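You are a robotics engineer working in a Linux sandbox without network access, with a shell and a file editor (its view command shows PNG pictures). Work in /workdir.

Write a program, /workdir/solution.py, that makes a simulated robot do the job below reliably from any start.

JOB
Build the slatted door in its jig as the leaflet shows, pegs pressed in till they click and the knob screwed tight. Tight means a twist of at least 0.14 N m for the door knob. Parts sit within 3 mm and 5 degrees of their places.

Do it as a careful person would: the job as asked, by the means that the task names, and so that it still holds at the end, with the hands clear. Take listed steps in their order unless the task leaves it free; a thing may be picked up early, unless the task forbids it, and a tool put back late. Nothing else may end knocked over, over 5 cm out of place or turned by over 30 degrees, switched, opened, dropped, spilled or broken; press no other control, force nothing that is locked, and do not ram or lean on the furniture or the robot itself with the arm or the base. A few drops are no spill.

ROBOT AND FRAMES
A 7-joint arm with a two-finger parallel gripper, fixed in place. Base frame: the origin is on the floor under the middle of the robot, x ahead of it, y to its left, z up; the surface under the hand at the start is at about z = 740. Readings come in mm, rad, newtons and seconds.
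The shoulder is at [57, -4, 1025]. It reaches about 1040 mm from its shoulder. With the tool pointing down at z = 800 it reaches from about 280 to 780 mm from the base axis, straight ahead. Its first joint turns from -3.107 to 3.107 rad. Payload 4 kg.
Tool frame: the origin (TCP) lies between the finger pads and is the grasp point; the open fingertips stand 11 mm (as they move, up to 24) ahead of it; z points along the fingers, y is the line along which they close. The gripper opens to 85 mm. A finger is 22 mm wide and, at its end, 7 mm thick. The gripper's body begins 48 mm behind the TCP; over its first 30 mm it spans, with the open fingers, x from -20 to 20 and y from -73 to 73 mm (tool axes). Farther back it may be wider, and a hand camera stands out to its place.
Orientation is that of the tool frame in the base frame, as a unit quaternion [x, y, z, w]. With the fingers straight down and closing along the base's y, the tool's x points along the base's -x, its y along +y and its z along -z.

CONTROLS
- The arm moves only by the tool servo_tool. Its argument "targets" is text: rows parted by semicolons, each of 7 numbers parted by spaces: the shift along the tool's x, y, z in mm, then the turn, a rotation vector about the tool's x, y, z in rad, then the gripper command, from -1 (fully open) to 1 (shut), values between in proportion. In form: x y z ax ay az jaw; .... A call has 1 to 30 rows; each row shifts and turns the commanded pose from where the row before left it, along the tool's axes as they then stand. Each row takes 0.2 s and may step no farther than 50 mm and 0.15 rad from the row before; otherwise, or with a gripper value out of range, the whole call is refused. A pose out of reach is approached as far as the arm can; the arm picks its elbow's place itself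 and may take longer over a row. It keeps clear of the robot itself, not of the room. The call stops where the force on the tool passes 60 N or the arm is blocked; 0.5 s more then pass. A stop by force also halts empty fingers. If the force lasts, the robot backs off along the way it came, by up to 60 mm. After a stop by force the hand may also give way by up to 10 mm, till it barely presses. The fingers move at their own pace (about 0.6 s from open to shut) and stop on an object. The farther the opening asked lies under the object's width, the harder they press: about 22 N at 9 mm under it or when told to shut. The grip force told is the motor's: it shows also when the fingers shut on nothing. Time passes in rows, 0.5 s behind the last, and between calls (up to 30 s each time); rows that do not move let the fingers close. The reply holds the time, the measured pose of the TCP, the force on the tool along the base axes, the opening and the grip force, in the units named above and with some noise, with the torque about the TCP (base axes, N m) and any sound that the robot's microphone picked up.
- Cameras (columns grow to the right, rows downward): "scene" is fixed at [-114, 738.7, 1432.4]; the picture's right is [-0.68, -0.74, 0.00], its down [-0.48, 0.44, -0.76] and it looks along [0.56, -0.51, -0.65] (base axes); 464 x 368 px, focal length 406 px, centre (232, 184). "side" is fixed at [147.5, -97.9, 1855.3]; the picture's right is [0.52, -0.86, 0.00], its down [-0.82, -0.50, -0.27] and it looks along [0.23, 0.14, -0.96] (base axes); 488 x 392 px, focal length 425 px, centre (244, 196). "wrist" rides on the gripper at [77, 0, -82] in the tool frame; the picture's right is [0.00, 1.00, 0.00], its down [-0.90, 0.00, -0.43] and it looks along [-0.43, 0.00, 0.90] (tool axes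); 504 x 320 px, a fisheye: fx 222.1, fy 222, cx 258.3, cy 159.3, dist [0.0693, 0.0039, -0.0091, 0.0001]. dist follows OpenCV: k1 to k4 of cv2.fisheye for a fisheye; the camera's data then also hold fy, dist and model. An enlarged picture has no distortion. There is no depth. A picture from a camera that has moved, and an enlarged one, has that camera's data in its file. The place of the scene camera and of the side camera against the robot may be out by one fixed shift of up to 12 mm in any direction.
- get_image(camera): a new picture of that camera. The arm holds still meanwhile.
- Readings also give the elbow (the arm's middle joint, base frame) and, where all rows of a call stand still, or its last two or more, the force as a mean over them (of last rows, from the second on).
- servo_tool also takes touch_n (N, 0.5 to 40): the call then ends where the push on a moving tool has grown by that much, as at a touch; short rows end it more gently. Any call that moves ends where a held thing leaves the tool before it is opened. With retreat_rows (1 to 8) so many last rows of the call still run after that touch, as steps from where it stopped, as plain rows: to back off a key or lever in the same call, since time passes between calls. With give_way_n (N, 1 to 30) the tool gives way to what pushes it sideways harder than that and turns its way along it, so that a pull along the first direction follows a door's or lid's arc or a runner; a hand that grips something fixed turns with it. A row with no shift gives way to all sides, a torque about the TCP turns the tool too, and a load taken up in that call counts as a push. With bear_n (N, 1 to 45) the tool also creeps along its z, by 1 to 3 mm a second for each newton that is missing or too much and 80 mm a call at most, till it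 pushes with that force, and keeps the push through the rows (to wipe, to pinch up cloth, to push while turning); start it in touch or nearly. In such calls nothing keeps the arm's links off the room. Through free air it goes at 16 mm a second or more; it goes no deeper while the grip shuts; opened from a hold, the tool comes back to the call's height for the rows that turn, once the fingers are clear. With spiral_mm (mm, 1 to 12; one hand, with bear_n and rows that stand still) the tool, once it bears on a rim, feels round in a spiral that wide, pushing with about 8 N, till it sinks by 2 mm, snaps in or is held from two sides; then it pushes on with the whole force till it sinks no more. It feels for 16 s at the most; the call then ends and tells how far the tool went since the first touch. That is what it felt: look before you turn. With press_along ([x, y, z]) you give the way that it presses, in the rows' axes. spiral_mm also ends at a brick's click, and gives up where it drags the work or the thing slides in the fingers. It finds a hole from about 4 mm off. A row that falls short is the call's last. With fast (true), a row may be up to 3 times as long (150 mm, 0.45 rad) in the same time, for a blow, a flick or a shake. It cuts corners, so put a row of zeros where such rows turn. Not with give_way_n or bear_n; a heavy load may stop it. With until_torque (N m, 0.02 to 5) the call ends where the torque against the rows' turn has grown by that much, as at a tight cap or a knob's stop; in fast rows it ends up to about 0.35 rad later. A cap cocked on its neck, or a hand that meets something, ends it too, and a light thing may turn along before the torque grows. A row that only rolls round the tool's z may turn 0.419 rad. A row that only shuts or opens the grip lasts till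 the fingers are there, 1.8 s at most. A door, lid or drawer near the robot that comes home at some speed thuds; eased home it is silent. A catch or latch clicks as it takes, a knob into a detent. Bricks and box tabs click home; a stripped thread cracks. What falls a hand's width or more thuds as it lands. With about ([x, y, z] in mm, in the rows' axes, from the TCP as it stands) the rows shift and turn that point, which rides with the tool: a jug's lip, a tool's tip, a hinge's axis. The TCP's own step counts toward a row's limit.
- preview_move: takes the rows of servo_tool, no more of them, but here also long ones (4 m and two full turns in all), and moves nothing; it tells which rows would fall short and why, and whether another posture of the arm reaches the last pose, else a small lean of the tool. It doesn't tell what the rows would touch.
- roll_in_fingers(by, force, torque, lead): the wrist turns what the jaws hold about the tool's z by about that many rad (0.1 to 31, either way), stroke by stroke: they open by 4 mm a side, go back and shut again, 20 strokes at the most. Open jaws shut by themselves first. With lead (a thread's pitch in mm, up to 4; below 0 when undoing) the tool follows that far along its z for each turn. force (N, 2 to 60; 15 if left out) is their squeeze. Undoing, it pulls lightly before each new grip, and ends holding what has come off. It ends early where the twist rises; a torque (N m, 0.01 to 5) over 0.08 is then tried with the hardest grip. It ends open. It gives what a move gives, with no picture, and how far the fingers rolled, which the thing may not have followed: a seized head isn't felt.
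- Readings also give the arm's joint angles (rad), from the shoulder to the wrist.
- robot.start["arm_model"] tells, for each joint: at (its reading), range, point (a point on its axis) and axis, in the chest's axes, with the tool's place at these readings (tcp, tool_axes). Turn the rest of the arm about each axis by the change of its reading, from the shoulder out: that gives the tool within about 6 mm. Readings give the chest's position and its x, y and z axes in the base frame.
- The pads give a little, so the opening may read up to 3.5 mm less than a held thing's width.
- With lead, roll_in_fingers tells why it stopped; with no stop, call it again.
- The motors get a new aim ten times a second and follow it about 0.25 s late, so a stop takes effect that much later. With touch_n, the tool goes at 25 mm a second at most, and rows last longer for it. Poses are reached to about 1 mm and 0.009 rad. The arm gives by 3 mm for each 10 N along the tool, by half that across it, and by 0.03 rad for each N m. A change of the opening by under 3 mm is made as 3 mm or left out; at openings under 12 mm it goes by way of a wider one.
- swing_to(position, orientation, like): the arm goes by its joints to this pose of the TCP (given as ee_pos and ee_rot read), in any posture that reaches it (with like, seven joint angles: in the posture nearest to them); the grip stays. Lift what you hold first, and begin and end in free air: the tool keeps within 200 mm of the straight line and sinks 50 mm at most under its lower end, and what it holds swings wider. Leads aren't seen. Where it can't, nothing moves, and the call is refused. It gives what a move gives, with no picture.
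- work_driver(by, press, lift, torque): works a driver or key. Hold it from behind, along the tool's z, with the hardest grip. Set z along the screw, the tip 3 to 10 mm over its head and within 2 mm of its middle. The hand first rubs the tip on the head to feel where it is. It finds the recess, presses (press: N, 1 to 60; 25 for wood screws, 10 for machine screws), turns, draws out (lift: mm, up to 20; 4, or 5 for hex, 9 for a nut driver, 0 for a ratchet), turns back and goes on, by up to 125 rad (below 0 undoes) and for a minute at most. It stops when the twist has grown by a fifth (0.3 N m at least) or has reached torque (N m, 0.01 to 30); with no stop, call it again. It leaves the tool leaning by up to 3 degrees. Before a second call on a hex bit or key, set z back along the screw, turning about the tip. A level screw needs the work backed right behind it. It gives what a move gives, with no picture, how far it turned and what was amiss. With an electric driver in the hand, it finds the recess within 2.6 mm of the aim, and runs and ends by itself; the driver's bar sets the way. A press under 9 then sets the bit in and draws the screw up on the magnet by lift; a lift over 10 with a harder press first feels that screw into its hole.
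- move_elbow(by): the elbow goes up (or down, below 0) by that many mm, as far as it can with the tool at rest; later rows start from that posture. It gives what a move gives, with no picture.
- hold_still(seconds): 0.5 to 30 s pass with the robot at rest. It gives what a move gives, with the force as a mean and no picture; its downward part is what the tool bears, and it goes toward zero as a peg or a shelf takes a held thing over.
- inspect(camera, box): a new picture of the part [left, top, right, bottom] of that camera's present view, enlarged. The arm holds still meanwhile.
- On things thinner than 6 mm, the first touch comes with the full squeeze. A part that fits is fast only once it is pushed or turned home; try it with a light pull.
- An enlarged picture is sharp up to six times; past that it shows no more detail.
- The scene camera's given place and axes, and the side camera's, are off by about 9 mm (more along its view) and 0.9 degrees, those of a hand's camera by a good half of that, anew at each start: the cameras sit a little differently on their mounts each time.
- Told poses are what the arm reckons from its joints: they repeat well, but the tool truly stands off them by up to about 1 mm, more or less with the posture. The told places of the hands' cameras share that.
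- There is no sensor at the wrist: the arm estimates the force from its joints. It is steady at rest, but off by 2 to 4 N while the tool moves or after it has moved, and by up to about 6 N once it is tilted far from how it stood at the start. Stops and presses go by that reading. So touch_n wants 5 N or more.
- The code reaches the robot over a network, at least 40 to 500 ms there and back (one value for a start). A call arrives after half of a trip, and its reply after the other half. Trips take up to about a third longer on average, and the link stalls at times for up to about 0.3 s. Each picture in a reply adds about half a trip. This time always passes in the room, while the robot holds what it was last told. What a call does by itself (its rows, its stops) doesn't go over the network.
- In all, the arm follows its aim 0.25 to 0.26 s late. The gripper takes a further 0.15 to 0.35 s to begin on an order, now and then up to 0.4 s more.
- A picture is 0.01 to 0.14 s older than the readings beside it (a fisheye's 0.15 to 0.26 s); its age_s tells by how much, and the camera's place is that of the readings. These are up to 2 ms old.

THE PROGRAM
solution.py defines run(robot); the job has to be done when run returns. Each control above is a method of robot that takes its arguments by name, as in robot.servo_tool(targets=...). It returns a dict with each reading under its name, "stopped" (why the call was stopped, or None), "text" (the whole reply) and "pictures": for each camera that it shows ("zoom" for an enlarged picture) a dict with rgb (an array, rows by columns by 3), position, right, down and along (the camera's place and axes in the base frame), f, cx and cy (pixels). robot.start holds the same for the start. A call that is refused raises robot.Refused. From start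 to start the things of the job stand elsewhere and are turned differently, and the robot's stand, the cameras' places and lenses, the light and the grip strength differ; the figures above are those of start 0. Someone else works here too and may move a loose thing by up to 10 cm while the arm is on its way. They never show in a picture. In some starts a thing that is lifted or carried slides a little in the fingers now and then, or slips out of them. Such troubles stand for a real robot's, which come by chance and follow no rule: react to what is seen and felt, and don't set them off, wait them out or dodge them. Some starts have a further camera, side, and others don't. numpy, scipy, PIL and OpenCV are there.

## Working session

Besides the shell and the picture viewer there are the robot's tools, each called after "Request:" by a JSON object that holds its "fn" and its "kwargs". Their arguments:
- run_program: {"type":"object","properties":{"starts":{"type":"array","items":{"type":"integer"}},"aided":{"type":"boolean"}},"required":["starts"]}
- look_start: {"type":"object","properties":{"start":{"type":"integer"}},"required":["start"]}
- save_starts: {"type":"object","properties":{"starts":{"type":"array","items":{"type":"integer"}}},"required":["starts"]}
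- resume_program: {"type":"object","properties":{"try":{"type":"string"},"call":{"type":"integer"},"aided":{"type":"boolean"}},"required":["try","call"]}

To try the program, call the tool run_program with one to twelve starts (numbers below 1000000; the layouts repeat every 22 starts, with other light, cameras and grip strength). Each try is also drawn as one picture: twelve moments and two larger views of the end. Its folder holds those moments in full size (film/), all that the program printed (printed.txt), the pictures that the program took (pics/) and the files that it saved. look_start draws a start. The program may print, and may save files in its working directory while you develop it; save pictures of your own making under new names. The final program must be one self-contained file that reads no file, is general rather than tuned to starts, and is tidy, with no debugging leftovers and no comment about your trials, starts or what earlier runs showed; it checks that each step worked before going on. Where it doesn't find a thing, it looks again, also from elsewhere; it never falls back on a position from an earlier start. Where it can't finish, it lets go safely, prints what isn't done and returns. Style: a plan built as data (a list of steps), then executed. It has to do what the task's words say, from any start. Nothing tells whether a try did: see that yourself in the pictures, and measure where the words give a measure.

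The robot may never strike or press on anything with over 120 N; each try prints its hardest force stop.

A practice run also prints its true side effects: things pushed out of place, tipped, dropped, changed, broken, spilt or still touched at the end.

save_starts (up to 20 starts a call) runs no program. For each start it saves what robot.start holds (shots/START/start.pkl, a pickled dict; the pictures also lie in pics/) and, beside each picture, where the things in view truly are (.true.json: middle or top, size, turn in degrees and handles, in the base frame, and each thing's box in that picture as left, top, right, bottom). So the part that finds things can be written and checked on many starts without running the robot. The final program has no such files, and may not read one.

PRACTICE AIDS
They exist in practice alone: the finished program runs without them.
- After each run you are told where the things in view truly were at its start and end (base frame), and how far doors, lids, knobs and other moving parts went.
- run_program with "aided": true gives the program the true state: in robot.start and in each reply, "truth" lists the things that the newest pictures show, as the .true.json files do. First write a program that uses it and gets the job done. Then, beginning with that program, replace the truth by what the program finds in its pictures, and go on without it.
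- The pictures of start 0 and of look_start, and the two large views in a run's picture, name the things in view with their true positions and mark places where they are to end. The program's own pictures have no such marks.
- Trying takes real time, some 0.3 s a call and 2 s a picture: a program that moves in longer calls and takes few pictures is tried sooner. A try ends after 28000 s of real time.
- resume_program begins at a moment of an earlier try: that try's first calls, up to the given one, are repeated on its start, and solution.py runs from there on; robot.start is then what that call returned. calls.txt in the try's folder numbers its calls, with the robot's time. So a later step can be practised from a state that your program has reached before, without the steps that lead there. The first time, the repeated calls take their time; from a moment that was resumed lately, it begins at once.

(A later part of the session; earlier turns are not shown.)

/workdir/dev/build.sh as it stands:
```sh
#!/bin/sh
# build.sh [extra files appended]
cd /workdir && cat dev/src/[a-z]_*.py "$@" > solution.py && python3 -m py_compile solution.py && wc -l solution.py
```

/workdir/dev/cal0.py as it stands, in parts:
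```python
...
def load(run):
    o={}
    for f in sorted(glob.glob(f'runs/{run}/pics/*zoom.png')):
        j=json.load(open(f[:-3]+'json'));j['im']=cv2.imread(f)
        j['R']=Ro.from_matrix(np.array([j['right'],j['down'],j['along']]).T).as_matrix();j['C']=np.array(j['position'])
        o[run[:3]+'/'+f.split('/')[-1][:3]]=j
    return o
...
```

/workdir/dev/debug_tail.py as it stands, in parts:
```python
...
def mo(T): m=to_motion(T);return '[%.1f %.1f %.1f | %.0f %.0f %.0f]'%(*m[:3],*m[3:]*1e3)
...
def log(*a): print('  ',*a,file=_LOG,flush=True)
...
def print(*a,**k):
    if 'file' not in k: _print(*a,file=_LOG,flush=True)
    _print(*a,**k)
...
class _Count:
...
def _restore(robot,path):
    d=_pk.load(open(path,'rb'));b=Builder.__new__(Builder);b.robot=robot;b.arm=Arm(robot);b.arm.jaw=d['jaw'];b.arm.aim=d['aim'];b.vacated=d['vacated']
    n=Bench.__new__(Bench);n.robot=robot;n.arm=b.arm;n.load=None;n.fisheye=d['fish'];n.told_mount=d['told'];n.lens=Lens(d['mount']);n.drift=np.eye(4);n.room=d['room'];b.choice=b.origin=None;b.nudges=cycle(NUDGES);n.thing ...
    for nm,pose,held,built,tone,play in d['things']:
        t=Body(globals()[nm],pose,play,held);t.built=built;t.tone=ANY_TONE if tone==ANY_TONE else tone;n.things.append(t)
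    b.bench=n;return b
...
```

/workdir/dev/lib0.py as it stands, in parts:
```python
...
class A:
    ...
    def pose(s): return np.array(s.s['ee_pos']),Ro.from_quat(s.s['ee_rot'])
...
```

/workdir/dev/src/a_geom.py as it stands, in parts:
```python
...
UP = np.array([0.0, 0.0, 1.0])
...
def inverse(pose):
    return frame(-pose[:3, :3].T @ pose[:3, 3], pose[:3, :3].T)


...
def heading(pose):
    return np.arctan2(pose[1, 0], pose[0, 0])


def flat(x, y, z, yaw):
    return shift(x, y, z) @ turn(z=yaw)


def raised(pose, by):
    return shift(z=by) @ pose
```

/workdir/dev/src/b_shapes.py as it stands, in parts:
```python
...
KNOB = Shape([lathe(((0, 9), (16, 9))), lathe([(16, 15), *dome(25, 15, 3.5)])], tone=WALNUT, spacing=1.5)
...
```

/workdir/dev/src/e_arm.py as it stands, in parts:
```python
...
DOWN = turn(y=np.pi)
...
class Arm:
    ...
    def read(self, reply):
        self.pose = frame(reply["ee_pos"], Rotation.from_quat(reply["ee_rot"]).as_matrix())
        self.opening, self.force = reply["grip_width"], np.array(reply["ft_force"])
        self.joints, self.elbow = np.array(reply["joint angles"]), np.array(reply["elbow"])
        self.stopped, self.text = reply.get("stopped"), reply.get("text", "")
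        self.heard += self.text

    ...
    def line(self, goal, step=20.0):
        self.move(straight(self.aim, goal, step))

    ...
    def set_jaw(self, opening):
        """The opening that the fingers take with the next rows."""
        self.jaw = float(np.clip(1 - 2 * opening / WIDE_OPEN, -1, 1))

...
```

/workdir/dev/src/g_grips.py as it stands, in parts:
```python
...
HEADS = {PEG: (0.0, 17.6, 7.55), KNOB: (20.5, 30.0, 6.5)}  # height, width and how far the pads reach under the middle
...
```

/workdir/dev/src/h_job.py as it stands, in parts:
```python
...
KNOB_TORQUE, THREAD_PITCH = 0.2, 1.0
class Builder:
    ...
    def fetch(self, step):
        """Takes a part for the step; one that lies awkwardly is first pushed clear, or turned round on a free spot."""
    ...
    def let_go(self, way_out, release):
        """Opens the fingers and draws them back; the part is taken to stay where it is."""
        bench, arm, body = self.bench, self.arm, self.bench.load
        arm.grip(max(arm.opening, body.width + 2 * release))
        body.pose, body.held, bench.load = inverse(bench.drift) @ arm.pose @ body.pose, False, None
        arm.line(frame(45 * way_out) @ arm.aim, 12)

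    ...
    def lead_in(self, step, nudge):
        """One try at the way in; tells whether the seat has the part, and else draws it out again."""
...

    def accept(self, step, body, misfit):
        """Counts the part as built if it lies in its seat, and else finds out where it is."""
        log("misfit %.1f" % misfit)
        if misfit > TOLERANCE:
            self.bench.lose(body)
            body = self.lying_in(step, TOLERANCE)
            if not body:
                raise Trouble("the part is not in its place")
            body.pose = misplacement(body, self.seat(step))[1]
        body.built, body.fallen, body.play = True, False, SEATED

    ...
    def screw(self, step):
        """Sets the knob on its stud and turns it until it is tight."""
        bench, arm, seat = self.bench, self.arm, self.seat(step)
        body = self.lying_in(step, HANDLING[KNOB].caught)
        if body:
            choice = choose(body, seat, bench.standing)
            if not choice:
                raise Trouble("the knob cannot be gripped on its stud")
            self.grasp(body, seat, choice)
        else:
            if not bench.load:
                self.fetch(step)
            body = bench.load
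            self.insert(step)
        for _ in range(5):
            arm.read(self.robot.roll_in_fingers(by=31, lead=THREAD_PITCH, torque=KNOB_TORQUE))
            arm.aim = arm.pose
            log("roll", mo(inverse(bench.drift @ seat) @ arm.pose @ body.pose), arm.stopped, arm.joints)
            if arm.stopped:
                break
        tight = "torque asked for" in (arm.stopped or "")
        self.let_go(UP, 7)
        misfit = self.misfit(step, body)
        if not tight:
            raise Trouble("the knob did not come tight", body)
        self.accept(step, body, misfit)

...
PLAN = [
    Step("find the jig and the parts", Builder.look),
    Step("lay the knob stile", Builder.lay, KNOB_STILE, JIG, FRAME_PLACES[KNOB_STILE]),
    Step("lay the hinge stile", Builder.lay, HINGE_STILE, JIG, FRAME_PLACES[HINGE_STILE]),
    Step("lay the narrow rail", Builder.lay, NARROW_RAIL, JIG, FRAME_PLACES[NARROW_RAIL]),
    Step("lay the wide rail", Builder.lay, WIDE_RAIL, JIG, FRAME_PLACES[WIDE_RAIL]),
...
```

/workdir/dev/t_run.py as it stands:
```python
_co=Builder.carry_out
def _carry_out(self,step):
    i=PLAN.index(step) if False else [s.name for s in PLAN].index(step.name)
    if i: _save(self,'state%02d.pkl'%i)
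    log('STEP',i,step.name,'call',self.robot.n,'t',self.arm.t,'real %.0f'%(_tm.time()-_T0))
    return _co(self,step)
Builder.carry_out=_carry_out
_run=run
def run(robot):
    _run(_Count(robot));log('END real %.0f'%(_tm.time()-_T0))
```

```bash
cd /workdir; cat dev/t_knob.py; ls runs | tail -30; ls runs/020_start7 | grep -v view | head -50; grep -n "STEP 19" -A40 runs/020_start7/log.txt | cut -c1-260
```

```text
def run(robot):
    cv2.setNumThreads(1)
    robot=_Count(robot)
    b=_restore(robot,'/workdir/runs/014_start1/state18.pkl');step=PLAN[18];arm=b.arm;bench=b.bench
    k=bench.all(KNOB)[0];k.pose=flat(*k.pose[:2,3],740,0)
    b.fetch(step);body=bench.load
    seat=b.seat(step)
    # spin so that the wrist has the longest way
    opts=[(posture(seat@lead(KNOB,28)@turn(z=a)@inverse(body.pose))[6],a) for a in np.arange(0,6.28,.1)]
    for q,a in opts[:3]: log(q,a)
    t=seat@lead(KNOB,28)@inverse(body.pose);d=posture(t@turn(z=.1))[6]-posture(t)[6];log('dq',d)
    q,a=min(opts,key=lambda o:abs(o[0]+np.sign(d)*2.6))
    body.pose=body.pose@turn(z=-a)
    seat=b.insert(step)
    log('CALL',robot.n)
    def st(tag,r): log(tag,mo(inverse(seat)@arm.pose@body.pose),'F',arm.force,'M',r['moment'],'q',r['joint angles'] if 'joint angles' in r else list(r.keys()),arm.opening)
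    for i in range(3):
        r=robot.servo_tool(targets=';'.join(['0 0 0 0 0 0.4 1']*4),bear_n=5,until_torque=0.3,about=[float(x) for x in body.pose[:3,3]]);arm.read(r);st('turn',r)
    arm.aim=arm.pose
    bench.close_up(carry(arm.pose,body.centre),90)
    log('CALL',robot.n)
    ok=arm.feel(raised(arm.pose,3),0.5,6);log('pull',ok,arm.force,mo(inverse(seat)@arm.pose@body.pose))
    print('END',robot.n)
011_start1
012_start0
013_start0
013_start1
013_start6
014_start0
014_start1
014_start16
014_start6
015_start1
016_start1
017_start1
018_start10
018_start11
018_start12
018_start2
018_start3
018_start4
018_start5
018_start7
018_start8
018_start9
019_start11
019_start5
020_start0
020_start2
020_start3
020_start4
020_start7
020_start8
calls.txt
film
film.png
log.txt
pics
printed.txt
solution.py
state01.pkl
state02.pkl
state03.pkl
state04.pkl
state05.pkl
state06.pkl
state07.pkl
state08.pkl
state09.pkl
state10.pkl
state11.pkl
state12.pkl
state13.pkl
state14.pkl
state15.pkl
state16.pkl
state17.pkl
state18.pkl
state19.pkl
381:   STEP 19 screw on the knob call 371 t 753.7 real 1313
382-   spot KNOB 102 1.00/69 [1.3 0.2 -0.1 | -0 0 21]
383-   spot KNOB 103 1.00/74 [0.1 -0.1 -0.1 | -0 0 1]
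384-   choice 9.7 [30.  7.  3.] stance [592.74  -0.77 777.51   0.    -0.     1.  ] q [-0.77  0.94  0.    1.27 -0.    0.94 -2.14]
385-   gripped 29.5 err [-0.0 0.5 0.4 | -0 -0 0] [0.6 0.8 1.3]
386-   [784.7] [483.5, 50.6, 847.0] 29.5 out of reach, approached as far as the arm can: row 1
387-   elbow [-0.12  0.56 -0.34  1.86  0.26  0.76  1.46] [ 0.12  0.53  0.    1.87 -0.    0.74  1.7 ]
388-   TRUTH before unseen []
389-   held 104 [0.98] [-0.8 -0.1 -0.3 | -0 -8 -0]
390-   door 105 drift [0.1 -0.5 -0.3 | -1 -1 -0] FRAM 0.87/207 [ 0.02 -0.64  0.01]
391-   [789.0] [483.5, 49.8, 824.8] 29.5 stopped in row 8: TOUCH
392-   down [ 2.6 -2.8 -0.4] [0.9 0.8 5.2 | 1 -2 2] stopped in row 8: the force on the tool changed by as much a
393-   TRUTH before unseen []
394-   held 106 [0.95] [-0.0 -0.0 0.0 | -0 -7 0]
395-   proud 5.3 short 3
396-   [855.1] [483.5, 50.5, 822.6] 44.5 fingers rolled: 17.977 | strokes: 6
397-   roll [0.7 0.8 2.9 | 4 -19 878] None [ 0.76  0.78  1.    1.91 -0.81  0.93 -2.95]
398-   [915.0] [482.9, 49.6, 821.8] 44.5 fingers rolled: 12.566 | strokes: 5
399-   roll [1.2 0.2 2.1 | 11 -11 882] None [ 0.75  0.77  0.99  1.92 -0.82  0.92 -2.93]
400-   [966.2] [483.2, 49.4, 821.5] 44.5 fingers rolled: 6.964 | strokes: 5 | stopped: the twist at the wrist rose to the torque asked for
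401-   roll [0.5 -0.9 1.8 | -14 -2 -1992] the twist at the wrist rose to the torque asked for [ 0.15  0.57  0.07  1.9  -0.07  0.66 -0.22]
402-   door 107 drift [0.1 0.1 -0.2 | -0 -0 0] FRAM 0.88/378 [0.15 0.07 0.01]
403-   check 107 0.74/72 [0.5 -0.7 -0.9 | 4 -15 5]
404-   check 107 0.71/73 [0.4 -0.3 0.1 | -3 -7 -2004]
405-   TRUTH placed unseen []
406-   misfit 1.2
407-The door is built.
408-   END real 2218
```

```bash
cd /workdir; cat > dev/t_spiral.py <<'E'
def run(robot):
    cv2.setNumThreads(1)
    robot=_Count(robot)
    b=_restore(robot,'/workdir/runs/020_start7/state19.pkl');step=PLAN[19];arm=b.arm;bench=b.bench
    b.fetch(step);body=bench.load
    for nudge in ((1.5,0),(0,-2),(-2.2,1.5),(0,3),(-1.5,-1.5)):
        log('NUDGE',nudge,robot.n)
        ok=b.lead_in(step,nudge);log('ok',ok)
        if ok: arm.line(raised(arm.aim,23),8)
    b.nudges=cycle([(2.2,0.5)])
    b.screw(step)
    print('END',robot.n)
E
dev/build.sh dev/debug_tail.py dev/t_spiral.py
```

```text
1870 solution.py
```

Request:
{"fn": "resume_program", "kwargs": {"try": "020_start7", "call": 371, "aided": true}}

```text
start 7: the program ran to its end; ended at 1037 s after 59 calls; force stops 0; side effects: none; picture: runs/021_start7/film.png
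truly, at the start (base frame, mm): knob stile middle [577.0, 259.0, 761.0], turned 0.0 degrees; hinge stile middle [526.0, 329.0, 760.0], turned -1.0 degrees; narrow door rail middle [527.0, 397.0, 755.0], turned -88.0 degrees; wide door rail middle [519.0, 496.0, 755.0], turned -84.0 degrees; door slat middle [722.0, -168.0, 762.0], turned -76.0 degrees; door slat middle [711.0, -201.0, 762.0], turned -76.0 degrees; door slat middle [701.0, -235.0, 762.0], turned -76.0 degrees; door slat middle [691.0, -268.0, 762.0], turned -76.0 degrees; door slat middle [680.0, -302.0, 762.0], turned -76.0 degrees; door slat middle [670.0, -335.0, 762.0], turned -76.0 degrees; door slat middle [660.0, -369.0, 762.0], turned -73.0 degrees; cover strip middle [634.0, -488.0, 745.0], turned 5.0 degrees; cover strip middle [502.0, -251.0, 745.0], turned -116.0 degrees; walnut peg middle [627.0, 612.0, 747.0], turned 76.0 degrees; walnut peg middle [743.0, 195.0, 748.0], turned 3.0 degrees; walnut peg middle [809.0, 425.0, 747.0], turned 36.0 degrees
truly, at the end (base frame, mm): knob stile middle [496.0, 46.0, 772.0], turned -90.0 degrees; hinge stile middle [673.0, 45.0, 771.0], turned -90.0 degrees; narrow door rail middle [583.0, 166.0, 767.0], turned -90.0 degrees; wide door rail middle [584.0, -71.0, 767.0], turned -90.0 degrees; door slat middle [584.0, 76.0, 769.0], turned 90.0 degrees; door slat middle [584.0, 102.0, 769.0], turned 90.0 degrees; door slat middle [583.0, 128.0, 769.0], turned 90.0 degrees; door slat middle [584.0, 50.0, 769.0], turned 90.0 degrees; door slat middle [584.0, 24.0, 769.0], turned 90.0 degrees; door slat middle [584.0, -2.0, 769.0], turned 90.0 degrees; door slat middle [584.0, -28.0, 769.0], turned 90.0 degrees; cover strip middle [506.0, 51.0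, 787.0], turned -90.0 degrees; cover strip middle [660.0, 50.0, 787.0], turned -90.0 degrees; walnut peg middle [495.0, 167.0, 775.0], turned -48.0 degrees; walnut peg middle [670.0, -71.0, 774.0], turned 122.0 degrees; walnut peg middle [670.0, 166.0, 774.0], turned -79.0 degrees
END 59
```

```bash
cd /workdir; cut -c1-330 runs/021_start7/log.txt
```

```text
   [753.8] [505.5, -15.8, 839.7] 85.1 1.12 times; it has an f, cx and cy of its own
   spot KNOB 0 1.00/74 [1.2 -0.1 -0.2 | -0 0 -9]
   choice 11.7 [30.  7.  3.] stance [592.74  -0.77 777.59   0.    -0.     0.77] q [-0.77  0.94  0.    1.27 -0.    0.94 -2.37]
   gripped 29.5 err [0.5 -0.3 -0.4 | -0 -0 2] [ 0.1 -1.3  0.6]
   NUDGE (1.5, 0) 7
   TRUTH before unseen []
   held 1 [1.] [-0.9 -0.1 0.3 | -0 -8 0]
   door 2 drift [-0.0 -0.2 -0.2 | 0 -0 -0] FRAM 0.87/196 [ 0.05 -0.26  0.01]
   down [ 1.9 -1.   5.9] [0.9 -0.1 5.3 | -1 0 1] None
   TRUTH before unseen []
   held 3 [0.89] [-0.2 -0.0 0.2 | -0 -8 -0]
   proud 5.3 short 3
   ok True
   NUDGE (0, -2) 15
   TRUTH before unseen []
   held 4 [0.98] [0.0 -0.0 0.1 | 0 -7 -0]
   door 5 drift [-0.0 0.0 -0.1 | 0 -0 0] FRAM 0.89/212 [-0.    0.05  0.  ]
   down [-1.4 -1.6  5.2] [1.2 -0.2 5.3 | 1 1 -3] None
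   TRUTH before unseen []
   held 6 [0.94] [-0.0 0.0 0.1 | -0 -9 -0]
   proud 5.4 short 3
   ok True
   NUDGE (-2.2, 1.5) 22
   TRUTH before unseen []
   held 7 [0.99] [0.1 -0.0 0.1 | 0 -8 -0]
   door 8 drift [-0.2 -0.1 0.0 | -0 -0 -0] FRAM 0.88/232 [ 0.22 -0.16 -0.  ]
   [800.9] [484.3, 51.3, 830.7] 29.5 stopped in row 7: TOUCH
   down [ 0.  -0.8  2.6] [-1.2 0.8 10.3 | 1 -1 -4] stopped in row 7: the force on the tool changed by as much a
   [815.6] [483.5, 49.3, 825.5] 29.5 the tool went since the first touch: [-0.9, -2.1, -5.0] | stopped in row 3: it sank and bears again, or is held from two sides; the commanded pose is now the measured one
   spiral [ 0.1 -2.   1. ] [0.6 0.2 5.1 | 6 5 -1]
   TRUTH before unseen []
   held 9 [0.95] [-0.1 0.0 -0.1 | -0 -9 -0]
   proud 5.3 short 3
   ok True
   NUDGE (0, 3) 30
   [820.3] [483.8, 50.2, 848.5] 29.5 out of reach, approached as far as the arm can: row 1
   elbow [-0.14  0.56 -0.32  1.86  0.17  0.75  1.36] [ 0.08  0.53  0.    1.87 -0.08  0.74  1.59]
   TRUTH before unseen []
   held 10 [1.] [0.0 0.0 0.0 | 0 -6 0]
   door 11 drift [0.1 -0.1 -0.1 | -0 -0 -0] FRAM 0.88/236 [-0.09 -0.11  0.  ]
   [824.7] [483.8, 49.3, 825.5] 29.5 stopped in row 8: TOUCH
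   down [-0.1  0.2  1.5] [1.2 0.3 5.1 | -1 -8 -4] stopped in row 8: the force on the tool changed by as much a
   TRUTH before unseen []
   held 12 [0.95] [-0.0 -0.0 -0.1 | -0 -5 -0]
   proud 5.4 short 3
   ok True
   NUDGE (-1.5, -1.5) 38
   TRUTH before unseen []
   held 13 [1.] [0.0 0.0 0.0 | -0 -5 -0]
   door 14 drift [-0.1 0.1 -0.0 | 0 -0 -0] FRAM 0.89/238 [0.07 0.1  0.  ]
   [831.7] [481.8, 50.7, 830.4] 29.5 stopped in row 6: TOUCH
   down [0.9 0.1 1.9] [-1.0 -2.1 10.1 | -4 2 -3] stopped in row 6: the force on the tool changed by as much a
   [844.6] [485.2, 47.9, 825.8] 29.5 the tool went since the first touch: [2.7, -3.3, -4.7] | stopped in row 3: it sank and bears again, or is held from two sides; the commanded pose is now the measured one
   spiral [-0.8 -1.4  0.7] [1.8 1.0 5.5 | -11 3 3]
   TRUTH before unseen []
   held 15 [0.95] [-0.1 -0.0 -0.1 | -0 -8 0]
   proud 5.7 short 3
   ok True
   TRUTH before unseen []
   held 16 [0.98] [0.1 -0.0 0.0 | 0 -5 -0]
   door 17 drift [0.1 -0.1 -0.1 | -0 -0 -0] FRAM 0.89/234 [-0.15 -0.09  0.  ]
   down [ 0.3 -1.2  4. ] [1.3 0.1 4.9 | 1 -1 -5] None
   TRUTH before unseen []
   held 18 [0.95] [0.0 -0.0 -0.0 | -0 -7 -0]
   proud 5.1 short 3
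   [919.0] [484.8, 48.7, 824.1] 44.5 fingers rolled: 17.802 | strokes: 6
   roll [0.3 3.3 3.9 | 77 -12 1045] None [ 0.67  0.74  0.93  1.91 -0.83  0.94 -2.93]
   [979.7] [485.3, 48.7, 826.3] 44.5 fingers rolled: 12.566 | strokes: 5
   roll [0.3 3.9 6.1 | 78 -14 1039] None [ 0.67  0.73  0.94  1.91 -0.82  0.94 -2.94]
   [1032.3] [485.9, 48.2, 827.8] 44.5 fingers rolled: 6.964 | strokes: 5 | stopped: the twist at the wrist rose to the torque asked for
   roll [-1.8 -0.0 7.8 | -155 -22 -2069] the twist at the wrist rose to the torque asked for [ 0.13  0.57  0.09  1.88 -0.18  0.7  -0.38]
   door 19 drift [0.1 -0.1 0.0 | 1 -1 -0] FRAM 0.81/403 [-0.1   0.16 -0.  ]
   check 19 0.70/73 [-0.7 -0.7 -1.3 | 2 -11 4]
   check 19 0.62/78 [-1.8 -0.9 1.2 | -136 -29 -2075]
   TRUTH placed unseen []
   misfit 1.8
END 59
```

```bash
cd /workdir; for s in 0 2 3 4 7; do echo == $s; grep -A40 "STEP 19" runs/020_start$s/log.txt | grep -E "down|roll|check|misfit" | cut -c1-220; done; tail -8 runs/021_start7/calls.txt | cut -c1-400
```

```text
== 0
   down [1.2 0.6 0.1] [-0.4 0.2 9.4 | 2 2 -1] stopped in row 7: the force on the tool changed by as much a
   down [0.5 0.6 0.9] [0.2 -0.7 5.4 | 0 -3 -3] stopped in row 8: the force on the tool changed by as much a
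   [962.0] [333.5, 50.3, 823.8] 44.4 fingers rolled: 16.406 | strokes: 6
   roll [0.9 1.2 3.6 | -23 -68 2438] None [ 1.06  0.6   1.23  2.4  -0.92  0.72 -3.07]
   [1022.1] [333.6, 50.5, 822.2] 44.4 fingers rolled: 12.566 | strokes: 5
   roll [1.2 0.8 2.0 | -43 -57 2440] None [ 1.08  0.64  1.25  2.38 -0.92  0.76 -3.07]
   [1074.8] [333.5, 50.6, 821.8] 44.9 fingers rolled: 8.308 | strokes: 5 | stopped: the twist at the wrist rose to the torque asked for
   roll [-0.5 0.9 1.6 | 17 35 -2056] the twist at the wrist rose to the torque asked for [ 0.79  0.43  0.75  2.39 -0.58  0.49 -1.71]
   check 118 0.95/67 [-1.2 0.7 -0.5 | -8 8 2]
   check 118 0.96/69 [-0.9 1.3 -0.1 | 8 38 -2051]
   misfit 1.6
== 2
   down [-0.2 -0.6 -0.4] [0.2 -0.1 10.6 | 3 -1 -3] stopped in row 5: the force on the tool changed by as much a
   down [-0.2 -0.8  0.7] [-0.2 0.2 10.8 | 1 -1 -1] stopped in row 6: the force on the tool changed by as much a
   down [ 0.4 -0.6  1. ] [1.0 1.9 9.2 | 1 -3 -0] stopped in row 7: the force on the tool changed by as much a
   down [-1.3  1.4  0.3] [-0.7 -0.7 10.5 | -1 -2 0] stopped in row 5: the force on the tool changed by as much a
== 3
   down [-1.   0.2  1.2] [0.5 0.4 9.2 | 0 0 2] stopped in row 7: the force on the tool changed by as much a
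   down [ 0.  -1.3  0.9] [-0.2 0.1 8.3 | -1 -2 -4] stopped in row 7: the force on the tool changed by as much a
   down [-0.7 -2.1  5.9] [0.5 1.1 5.4 | 6 5 4] None
   [934.0] [383.3, -49.3, 821.2] 44.0 fingers rolled: 17.977 | strokes: 6
   roll [-0.9 2.2 1.7 | 28 19 856] None [ 0.49  0.59  0.93  2.21 -0.75  0.74 -2.23]
   [994.3] [383.9, -49.0, 820.1] 44.0 fingers rolled: 13.439 | strokes: 5
   roll [0.2 2.3 0.6 | 14 2 -22] None [ 0.61  0.69  1.15  2.22 -0.92  0.86 -2.93]
   [1034.8] [383.5, -49.3, 817.9] 44.0 fingers rolled: 5.62 | strokes: 4 | stopped: the twist at the wrist rose to the torque asked for
   roll [-1.5 3.0 -1.5 | 51 22 998] the twist at the wrist rose to the torque asked for [ 0.45  0.57  0.88  2.23 -0.76  0.7  -2.08]
   check 114 1.00/67 [-0.8 0.9 -0.6 | -4 8 6]
   check 114 0.96/71 [-1.4 2.1 -1.6 | 43 14 1006]
== 4
   down [2.6 1.9 0.5] [0.4 0.3 6.1 | 5 1 -2] stopped in row 8: the force on the tool changed by as much a
   [1038.8] [383.6, -99.3, 824.2] 44.3 fingers rolled: 17.977 | strokes: 6
   roll [-0.5 1.0 3.7 | 7 -12 875] None [ 0.38  0.58  0.93  2.19 -0.73  0.71 -2.21]
   [1099.2] [383.5, -98.9, 822.6] 44.3 fingers rolled: 13.614 | strokes: 5
   roll [-0.5 0.3 2.1 | 6 -9 -171] None [ 0.51  0.74  1.22  2.2  -0.94  0.9  -3.01]
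   [1139.6] [383.1, -99.6, 822.0] 44.3 fingers rolled: 5.603 | strokes: 4 | stopped: the twist at the wrist rose to the torque asked for
   roll [-0.9 0.4 1.5 | 12 4 1063] the twist at the wrist rose to the torque asked for [ 0.34  0.58  0.91  2.19 -0.73  0.72 -2.01]
   check 116 0.89/73 [-1.0 0.9 -0.4 | -6 1 -1]
   check 116 0.90/74 [-1.2 1.0 -0.3 | 7 7 1062]
   misfit 1.6
== 7
   down [ 2.6 -2.8 -0.4] [0.9 0.8 5.2 | 1 -2 2] stopped in row 8: the force on the tool changed by as much a
   [855.1] [483.5, 50.5, 822.6] 44.5 fingers rolled: 17.977 | strokes: 6
   roll [0.7 0.8 2.9 | 4 -19 878] None [ 0.76  0.78  1.    1.91 -0.81  0.93 -2.95]
   [915.0] [482.9, 49.6, 821.8] 44.5 fingers rolled: 12.566 | strokes: 5
   roll [1.2 0.2 2.1 | 11 -11 882] None [ 0.75  0.77  0.99  1.92 -0.82  0.92 -2.93]
   [966.2] [483.2, 49.4, 821.5] 44.5 fingers rolled: 6.964 | strokes: 5 | stopped: the twist at the wrist rose to the torque asked for
   roll [0.5 -0.9 1.8 | -14 -2 -1992] the twist at the wrist rose to the torque asked for [ 0.15  0.57  0.07  1.9  -0.07  0.66 -0.22]
   check 107 0.74/72 [0.5 -0.7 -0.9 | 4 -15 5]
   check 107 0.71/73 [0.4 -0.3 0.1 | -3 -7 -2004]
   misfit 1.2
423 852.1 s inspect
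424 919.0 s roll_in_fingers
425 979.7 s roll_in_fingers
426 1032.3 s roll_in_fingers
427 1033.3 s servo_tool
428 1035.2 s servo_tool
429 1036.6 s servo_tool
430 1036.8 s inspect
```

```bash
cd /workdir; python3 - <<'E'
p='dev/src/h_job.py';s=open(p).read()
old=s[s.index("        for _ in range(5):\n            arm.read(self.robot.roll_in"):s.index("        self.let_go(UP, 7)")]
new='''        tight = self.tighten(seat)
'''
s=s.replace(old,new)
s=s.replace('''    def accept(self, step, body, misfit):''','''    def tighten(self, seat):
        """Turns the held knob, squaring the hand up between spells, until a further try no longer turns it."""
        arm, knob = self.arm, self.arm.pose @ self.bench.load.pose
        lowest = arm.pose[2, 3] - (knob - self.bench.drift @ seat)[2, 3]
        height = arm.pose[2, 3]
        for _ in range(7):
            reply = self.robot.roll_in_fingers(by=31, lead=THREAD_PITCH, torque=KNOB_TORQUE)
            arm.read(reply)
            arm.aim, rolled, met = arm.pose, reply["fingers rolled"], "torque asked for" in (arm.stopped or "")
            log("roll", mo(inverse(self.bench.drift @ seat) @ arm.pose @ self.bench.load.pose), arm.stopped, arm.joints)
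            if met and rolled < 1.5:
                return True
            height = max(lowest, height - THREAD_PITCH * rolled / (2 * np.pi))
            arm.set_jaw(max(arm.opening, HEADS[KNOB][1] + 12))
            arm.line(flat(*knob[:2, 3], height, heading(arm.pose @ DOWN)) @ DOWN, 4)
        return False

    def accept(self, step, body, misfit):''')
open(p,'w').write(s)
E
cat > dev/t_spiral.py <<'E'
def run(robot):
    cv2.setNumThreads(1)
    robot=_Count(robot)
    b=_restore(robot,'/workdir/runs/020_start7/state19.pkl');step=PLAN[19];arm=b.arm;bench=b.bench
    b.nudges=cycle([(2.2,0.5)])
    b.screw(step)
    print('END',robot.n)
E
dev/build.sh dev/debug_tail.py dev/t_spiral.py
```

```text
1876 solution.py
```

Request:
{"fn": "resume_program", "kwargs": {"try": "020_start7", "call": 371, "aided": true}}

```text
start 7: the program ran to its end; ended at 983 s after 25 calls; force stops 0; side effects: none; picture: runs/022_start7/film.png
truly, at the start (base frame, mm): knob stile middle [577.0, 259.0, 761.0], turned 0.0 degrees; hinge stile middle [526.0, 329.0, 760.0], turned -1.0 degrees; narrow door rail middle [527.0, 397.0, 755.0], turned -88.0 degrees; wide door rail middle [519.0, 496.0, 755.0], turned -84.0 degrees; door slat middle [722.0, -168.0, 762.0], turned -76.0 degrees; door slat middle [711.0, -201.0, 762.0], turned -76.0 degrees; door slat middle [701.0, -235.0, 762.0], turned -76.0 degrees; door slat middle [691.0, -268.0, 762.0], turned -76.0 degrees; door slat middle [680.0, -302.0, 762.0], turned -76.0 degrees; door slat middle [670.0, -335.0, 762.0], turned -76.0 degrees; door slat middle [660.0, -369.0, 762.0], turned -73.0 degrees; cover strip middle [634.0, -488.0, 745.0], turned 5.0 degrees; cover strip middle [502.0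, -251.0, 745.0], turned -116.0 degrees; walnut peg middle [627.0, 612.0, 747.0], turned 76.0 degrees; walnut peg middle [743.0, 195.0, 748.0], turned 3.0 degrees; walnut peg middle [809.0, 425.0, 747.0], turned 36.0 degrees
truly, at the end (base frame, mm): knob stile middle [496.0, 45.0, 772.0], turned -90.0 degrees; hinge stile middle [673.0, 46.0, 771.0], turned -90.0 degrees; narrow door rail middle [583.0, 166.0, 767.0], turned -90.0 degrees; wide door rail middle [583.0, -71.0, 767.0], turned -90.0 degrees; door slat middle [583.0, 76.0, 769.0], turned 90.0 degrees; door slat middle [583.0, 102.0, 769.0], turned 90.0 degrees; door slat middle [583.0, 128.0, 769.0], turned 90.0 degrees; door slat middle [583.0, 50.0, 769.0], turned 90.0 degrees; door slat middle [583.0, 24.0, 769.0], turned 90.0 degrees; door slat middle [583.0, -2.0, 769.0], turned 90.0 degrees; door slat middle [584.0, -28.0, 769.0], turned 90.0 degrees; cover strip middle [506.0, 50.0, 787.0], turned -90.0 degrees; cover strip middle [660.0, 51.0, 787.0], turned -90.0 degrees; walnut peg middle [496.0, 166.0, 774.0], turned -48.0 degrees; walnut peg middle [670.0, -70.0, 774.0], turned 122.0 degrees; walnut peg middle [670.0, 167.0, 774.0], turned -79.0 degrees
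END 25
```

```bash
cd /workdir; cut -c1-330 runs/022_start7/log.txt
```

```text
   [753.8] [505.3, -15.7, 839.7] 85.1 1.12 times; it has an f, cx and cy of its own
   spot KNOB 0 1.00/77 [1.2 0.0 -0.1 | -0 0 -3]
   choice 11.7 [30.  7.  3.] stance [592.67  -0.77 777.62   0.    -0.     0.77] q [-0.77  0.94  0.    1.27 -0.    0.94 -2.37]
   gripped 29.5 err [0.0 0.4 0.3 | 2 -0 2] [ 1.  -1.3  0.4]
   TRUTH before unseen []
   held 1 [1.] [-0.8 -0.1 -0.0 | -0 -9 0]
   door 2 drift [-0.1 -0.2 -0.0 | 0 -0 -0] FRAM 0.87/205 [ 0.09 -0.24  0.  ]
   down [ 1.6 -2.8  5.7] [1.0 -0.1 5.7 | 3 -5 2] None
   TRUTH before unseen []
   held 3 [0.9] [-0.1 0.0 0.1 | -0 -6 -0]
   proud 5.8 short 3
   [851.4] [483.2, 50.8, 823.8] 44.5 fingers rolled: 17.802 | strokes: 6
   roll [0.5 0.3 4.0 | 2 -21 1051] None [ 0.75  0.76  0.98  1.91 -0.79  0.92 -3.01]
   [912.5] [483.3, 50.5, 821.6] 44.5 fingers rolled: 12.566 | strokes: 5
   roll [0.7 0.7 1.8 | 10 -24 1049] None [ 0.77  0.78  1.01  1.92 -0.83  0.93 -2.97]
   [965.0] [483.4, 49.5, 820.9] 44.5 fingers rolled: 6.964 | strokes: 5 | stopped: the twist at the wrist rose to the torque asked for
   roll [0.4 -1.6 1.1 | -17 -21 -2060] the twist at the wrist rose to the torque asked for [ 0.24  0.58  0.18  1.89 -0.15  0.69 -0.43]
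   [977.8] [483.6, 49.7, 820.4] 44.5 fingers rolled: 0.035 | strokes: 2 | stopped: the twist at the wrist rose to the torque asked for
   roll [-0.1 -1.0 0.6 | -18 -7 -2120] the twist at the wrist rose to the torque asked for [ 0.24  0.58  0.19  1.9  -0.17  0.68 -0.46]
   door 4 drift [0.0 0.0 -0.2 | 0 -0 -0] FRAM 0.82/367 [0.03 0.01 0.  ]
   check 4 0.74/74 [-0.2 -0.7 -1.1 | 8 0 -2]
   check 4 0.75/77 [-0.4 -0.9 -1.0 | -14 3 -2124]
   TRUTH placed unseen []
   misfit 1.4
END 25
```

```bash
cd /workdir; dev/build.sh dev/debug_tail.py dev/t_run.py
```

```text
1879 solution.py
```

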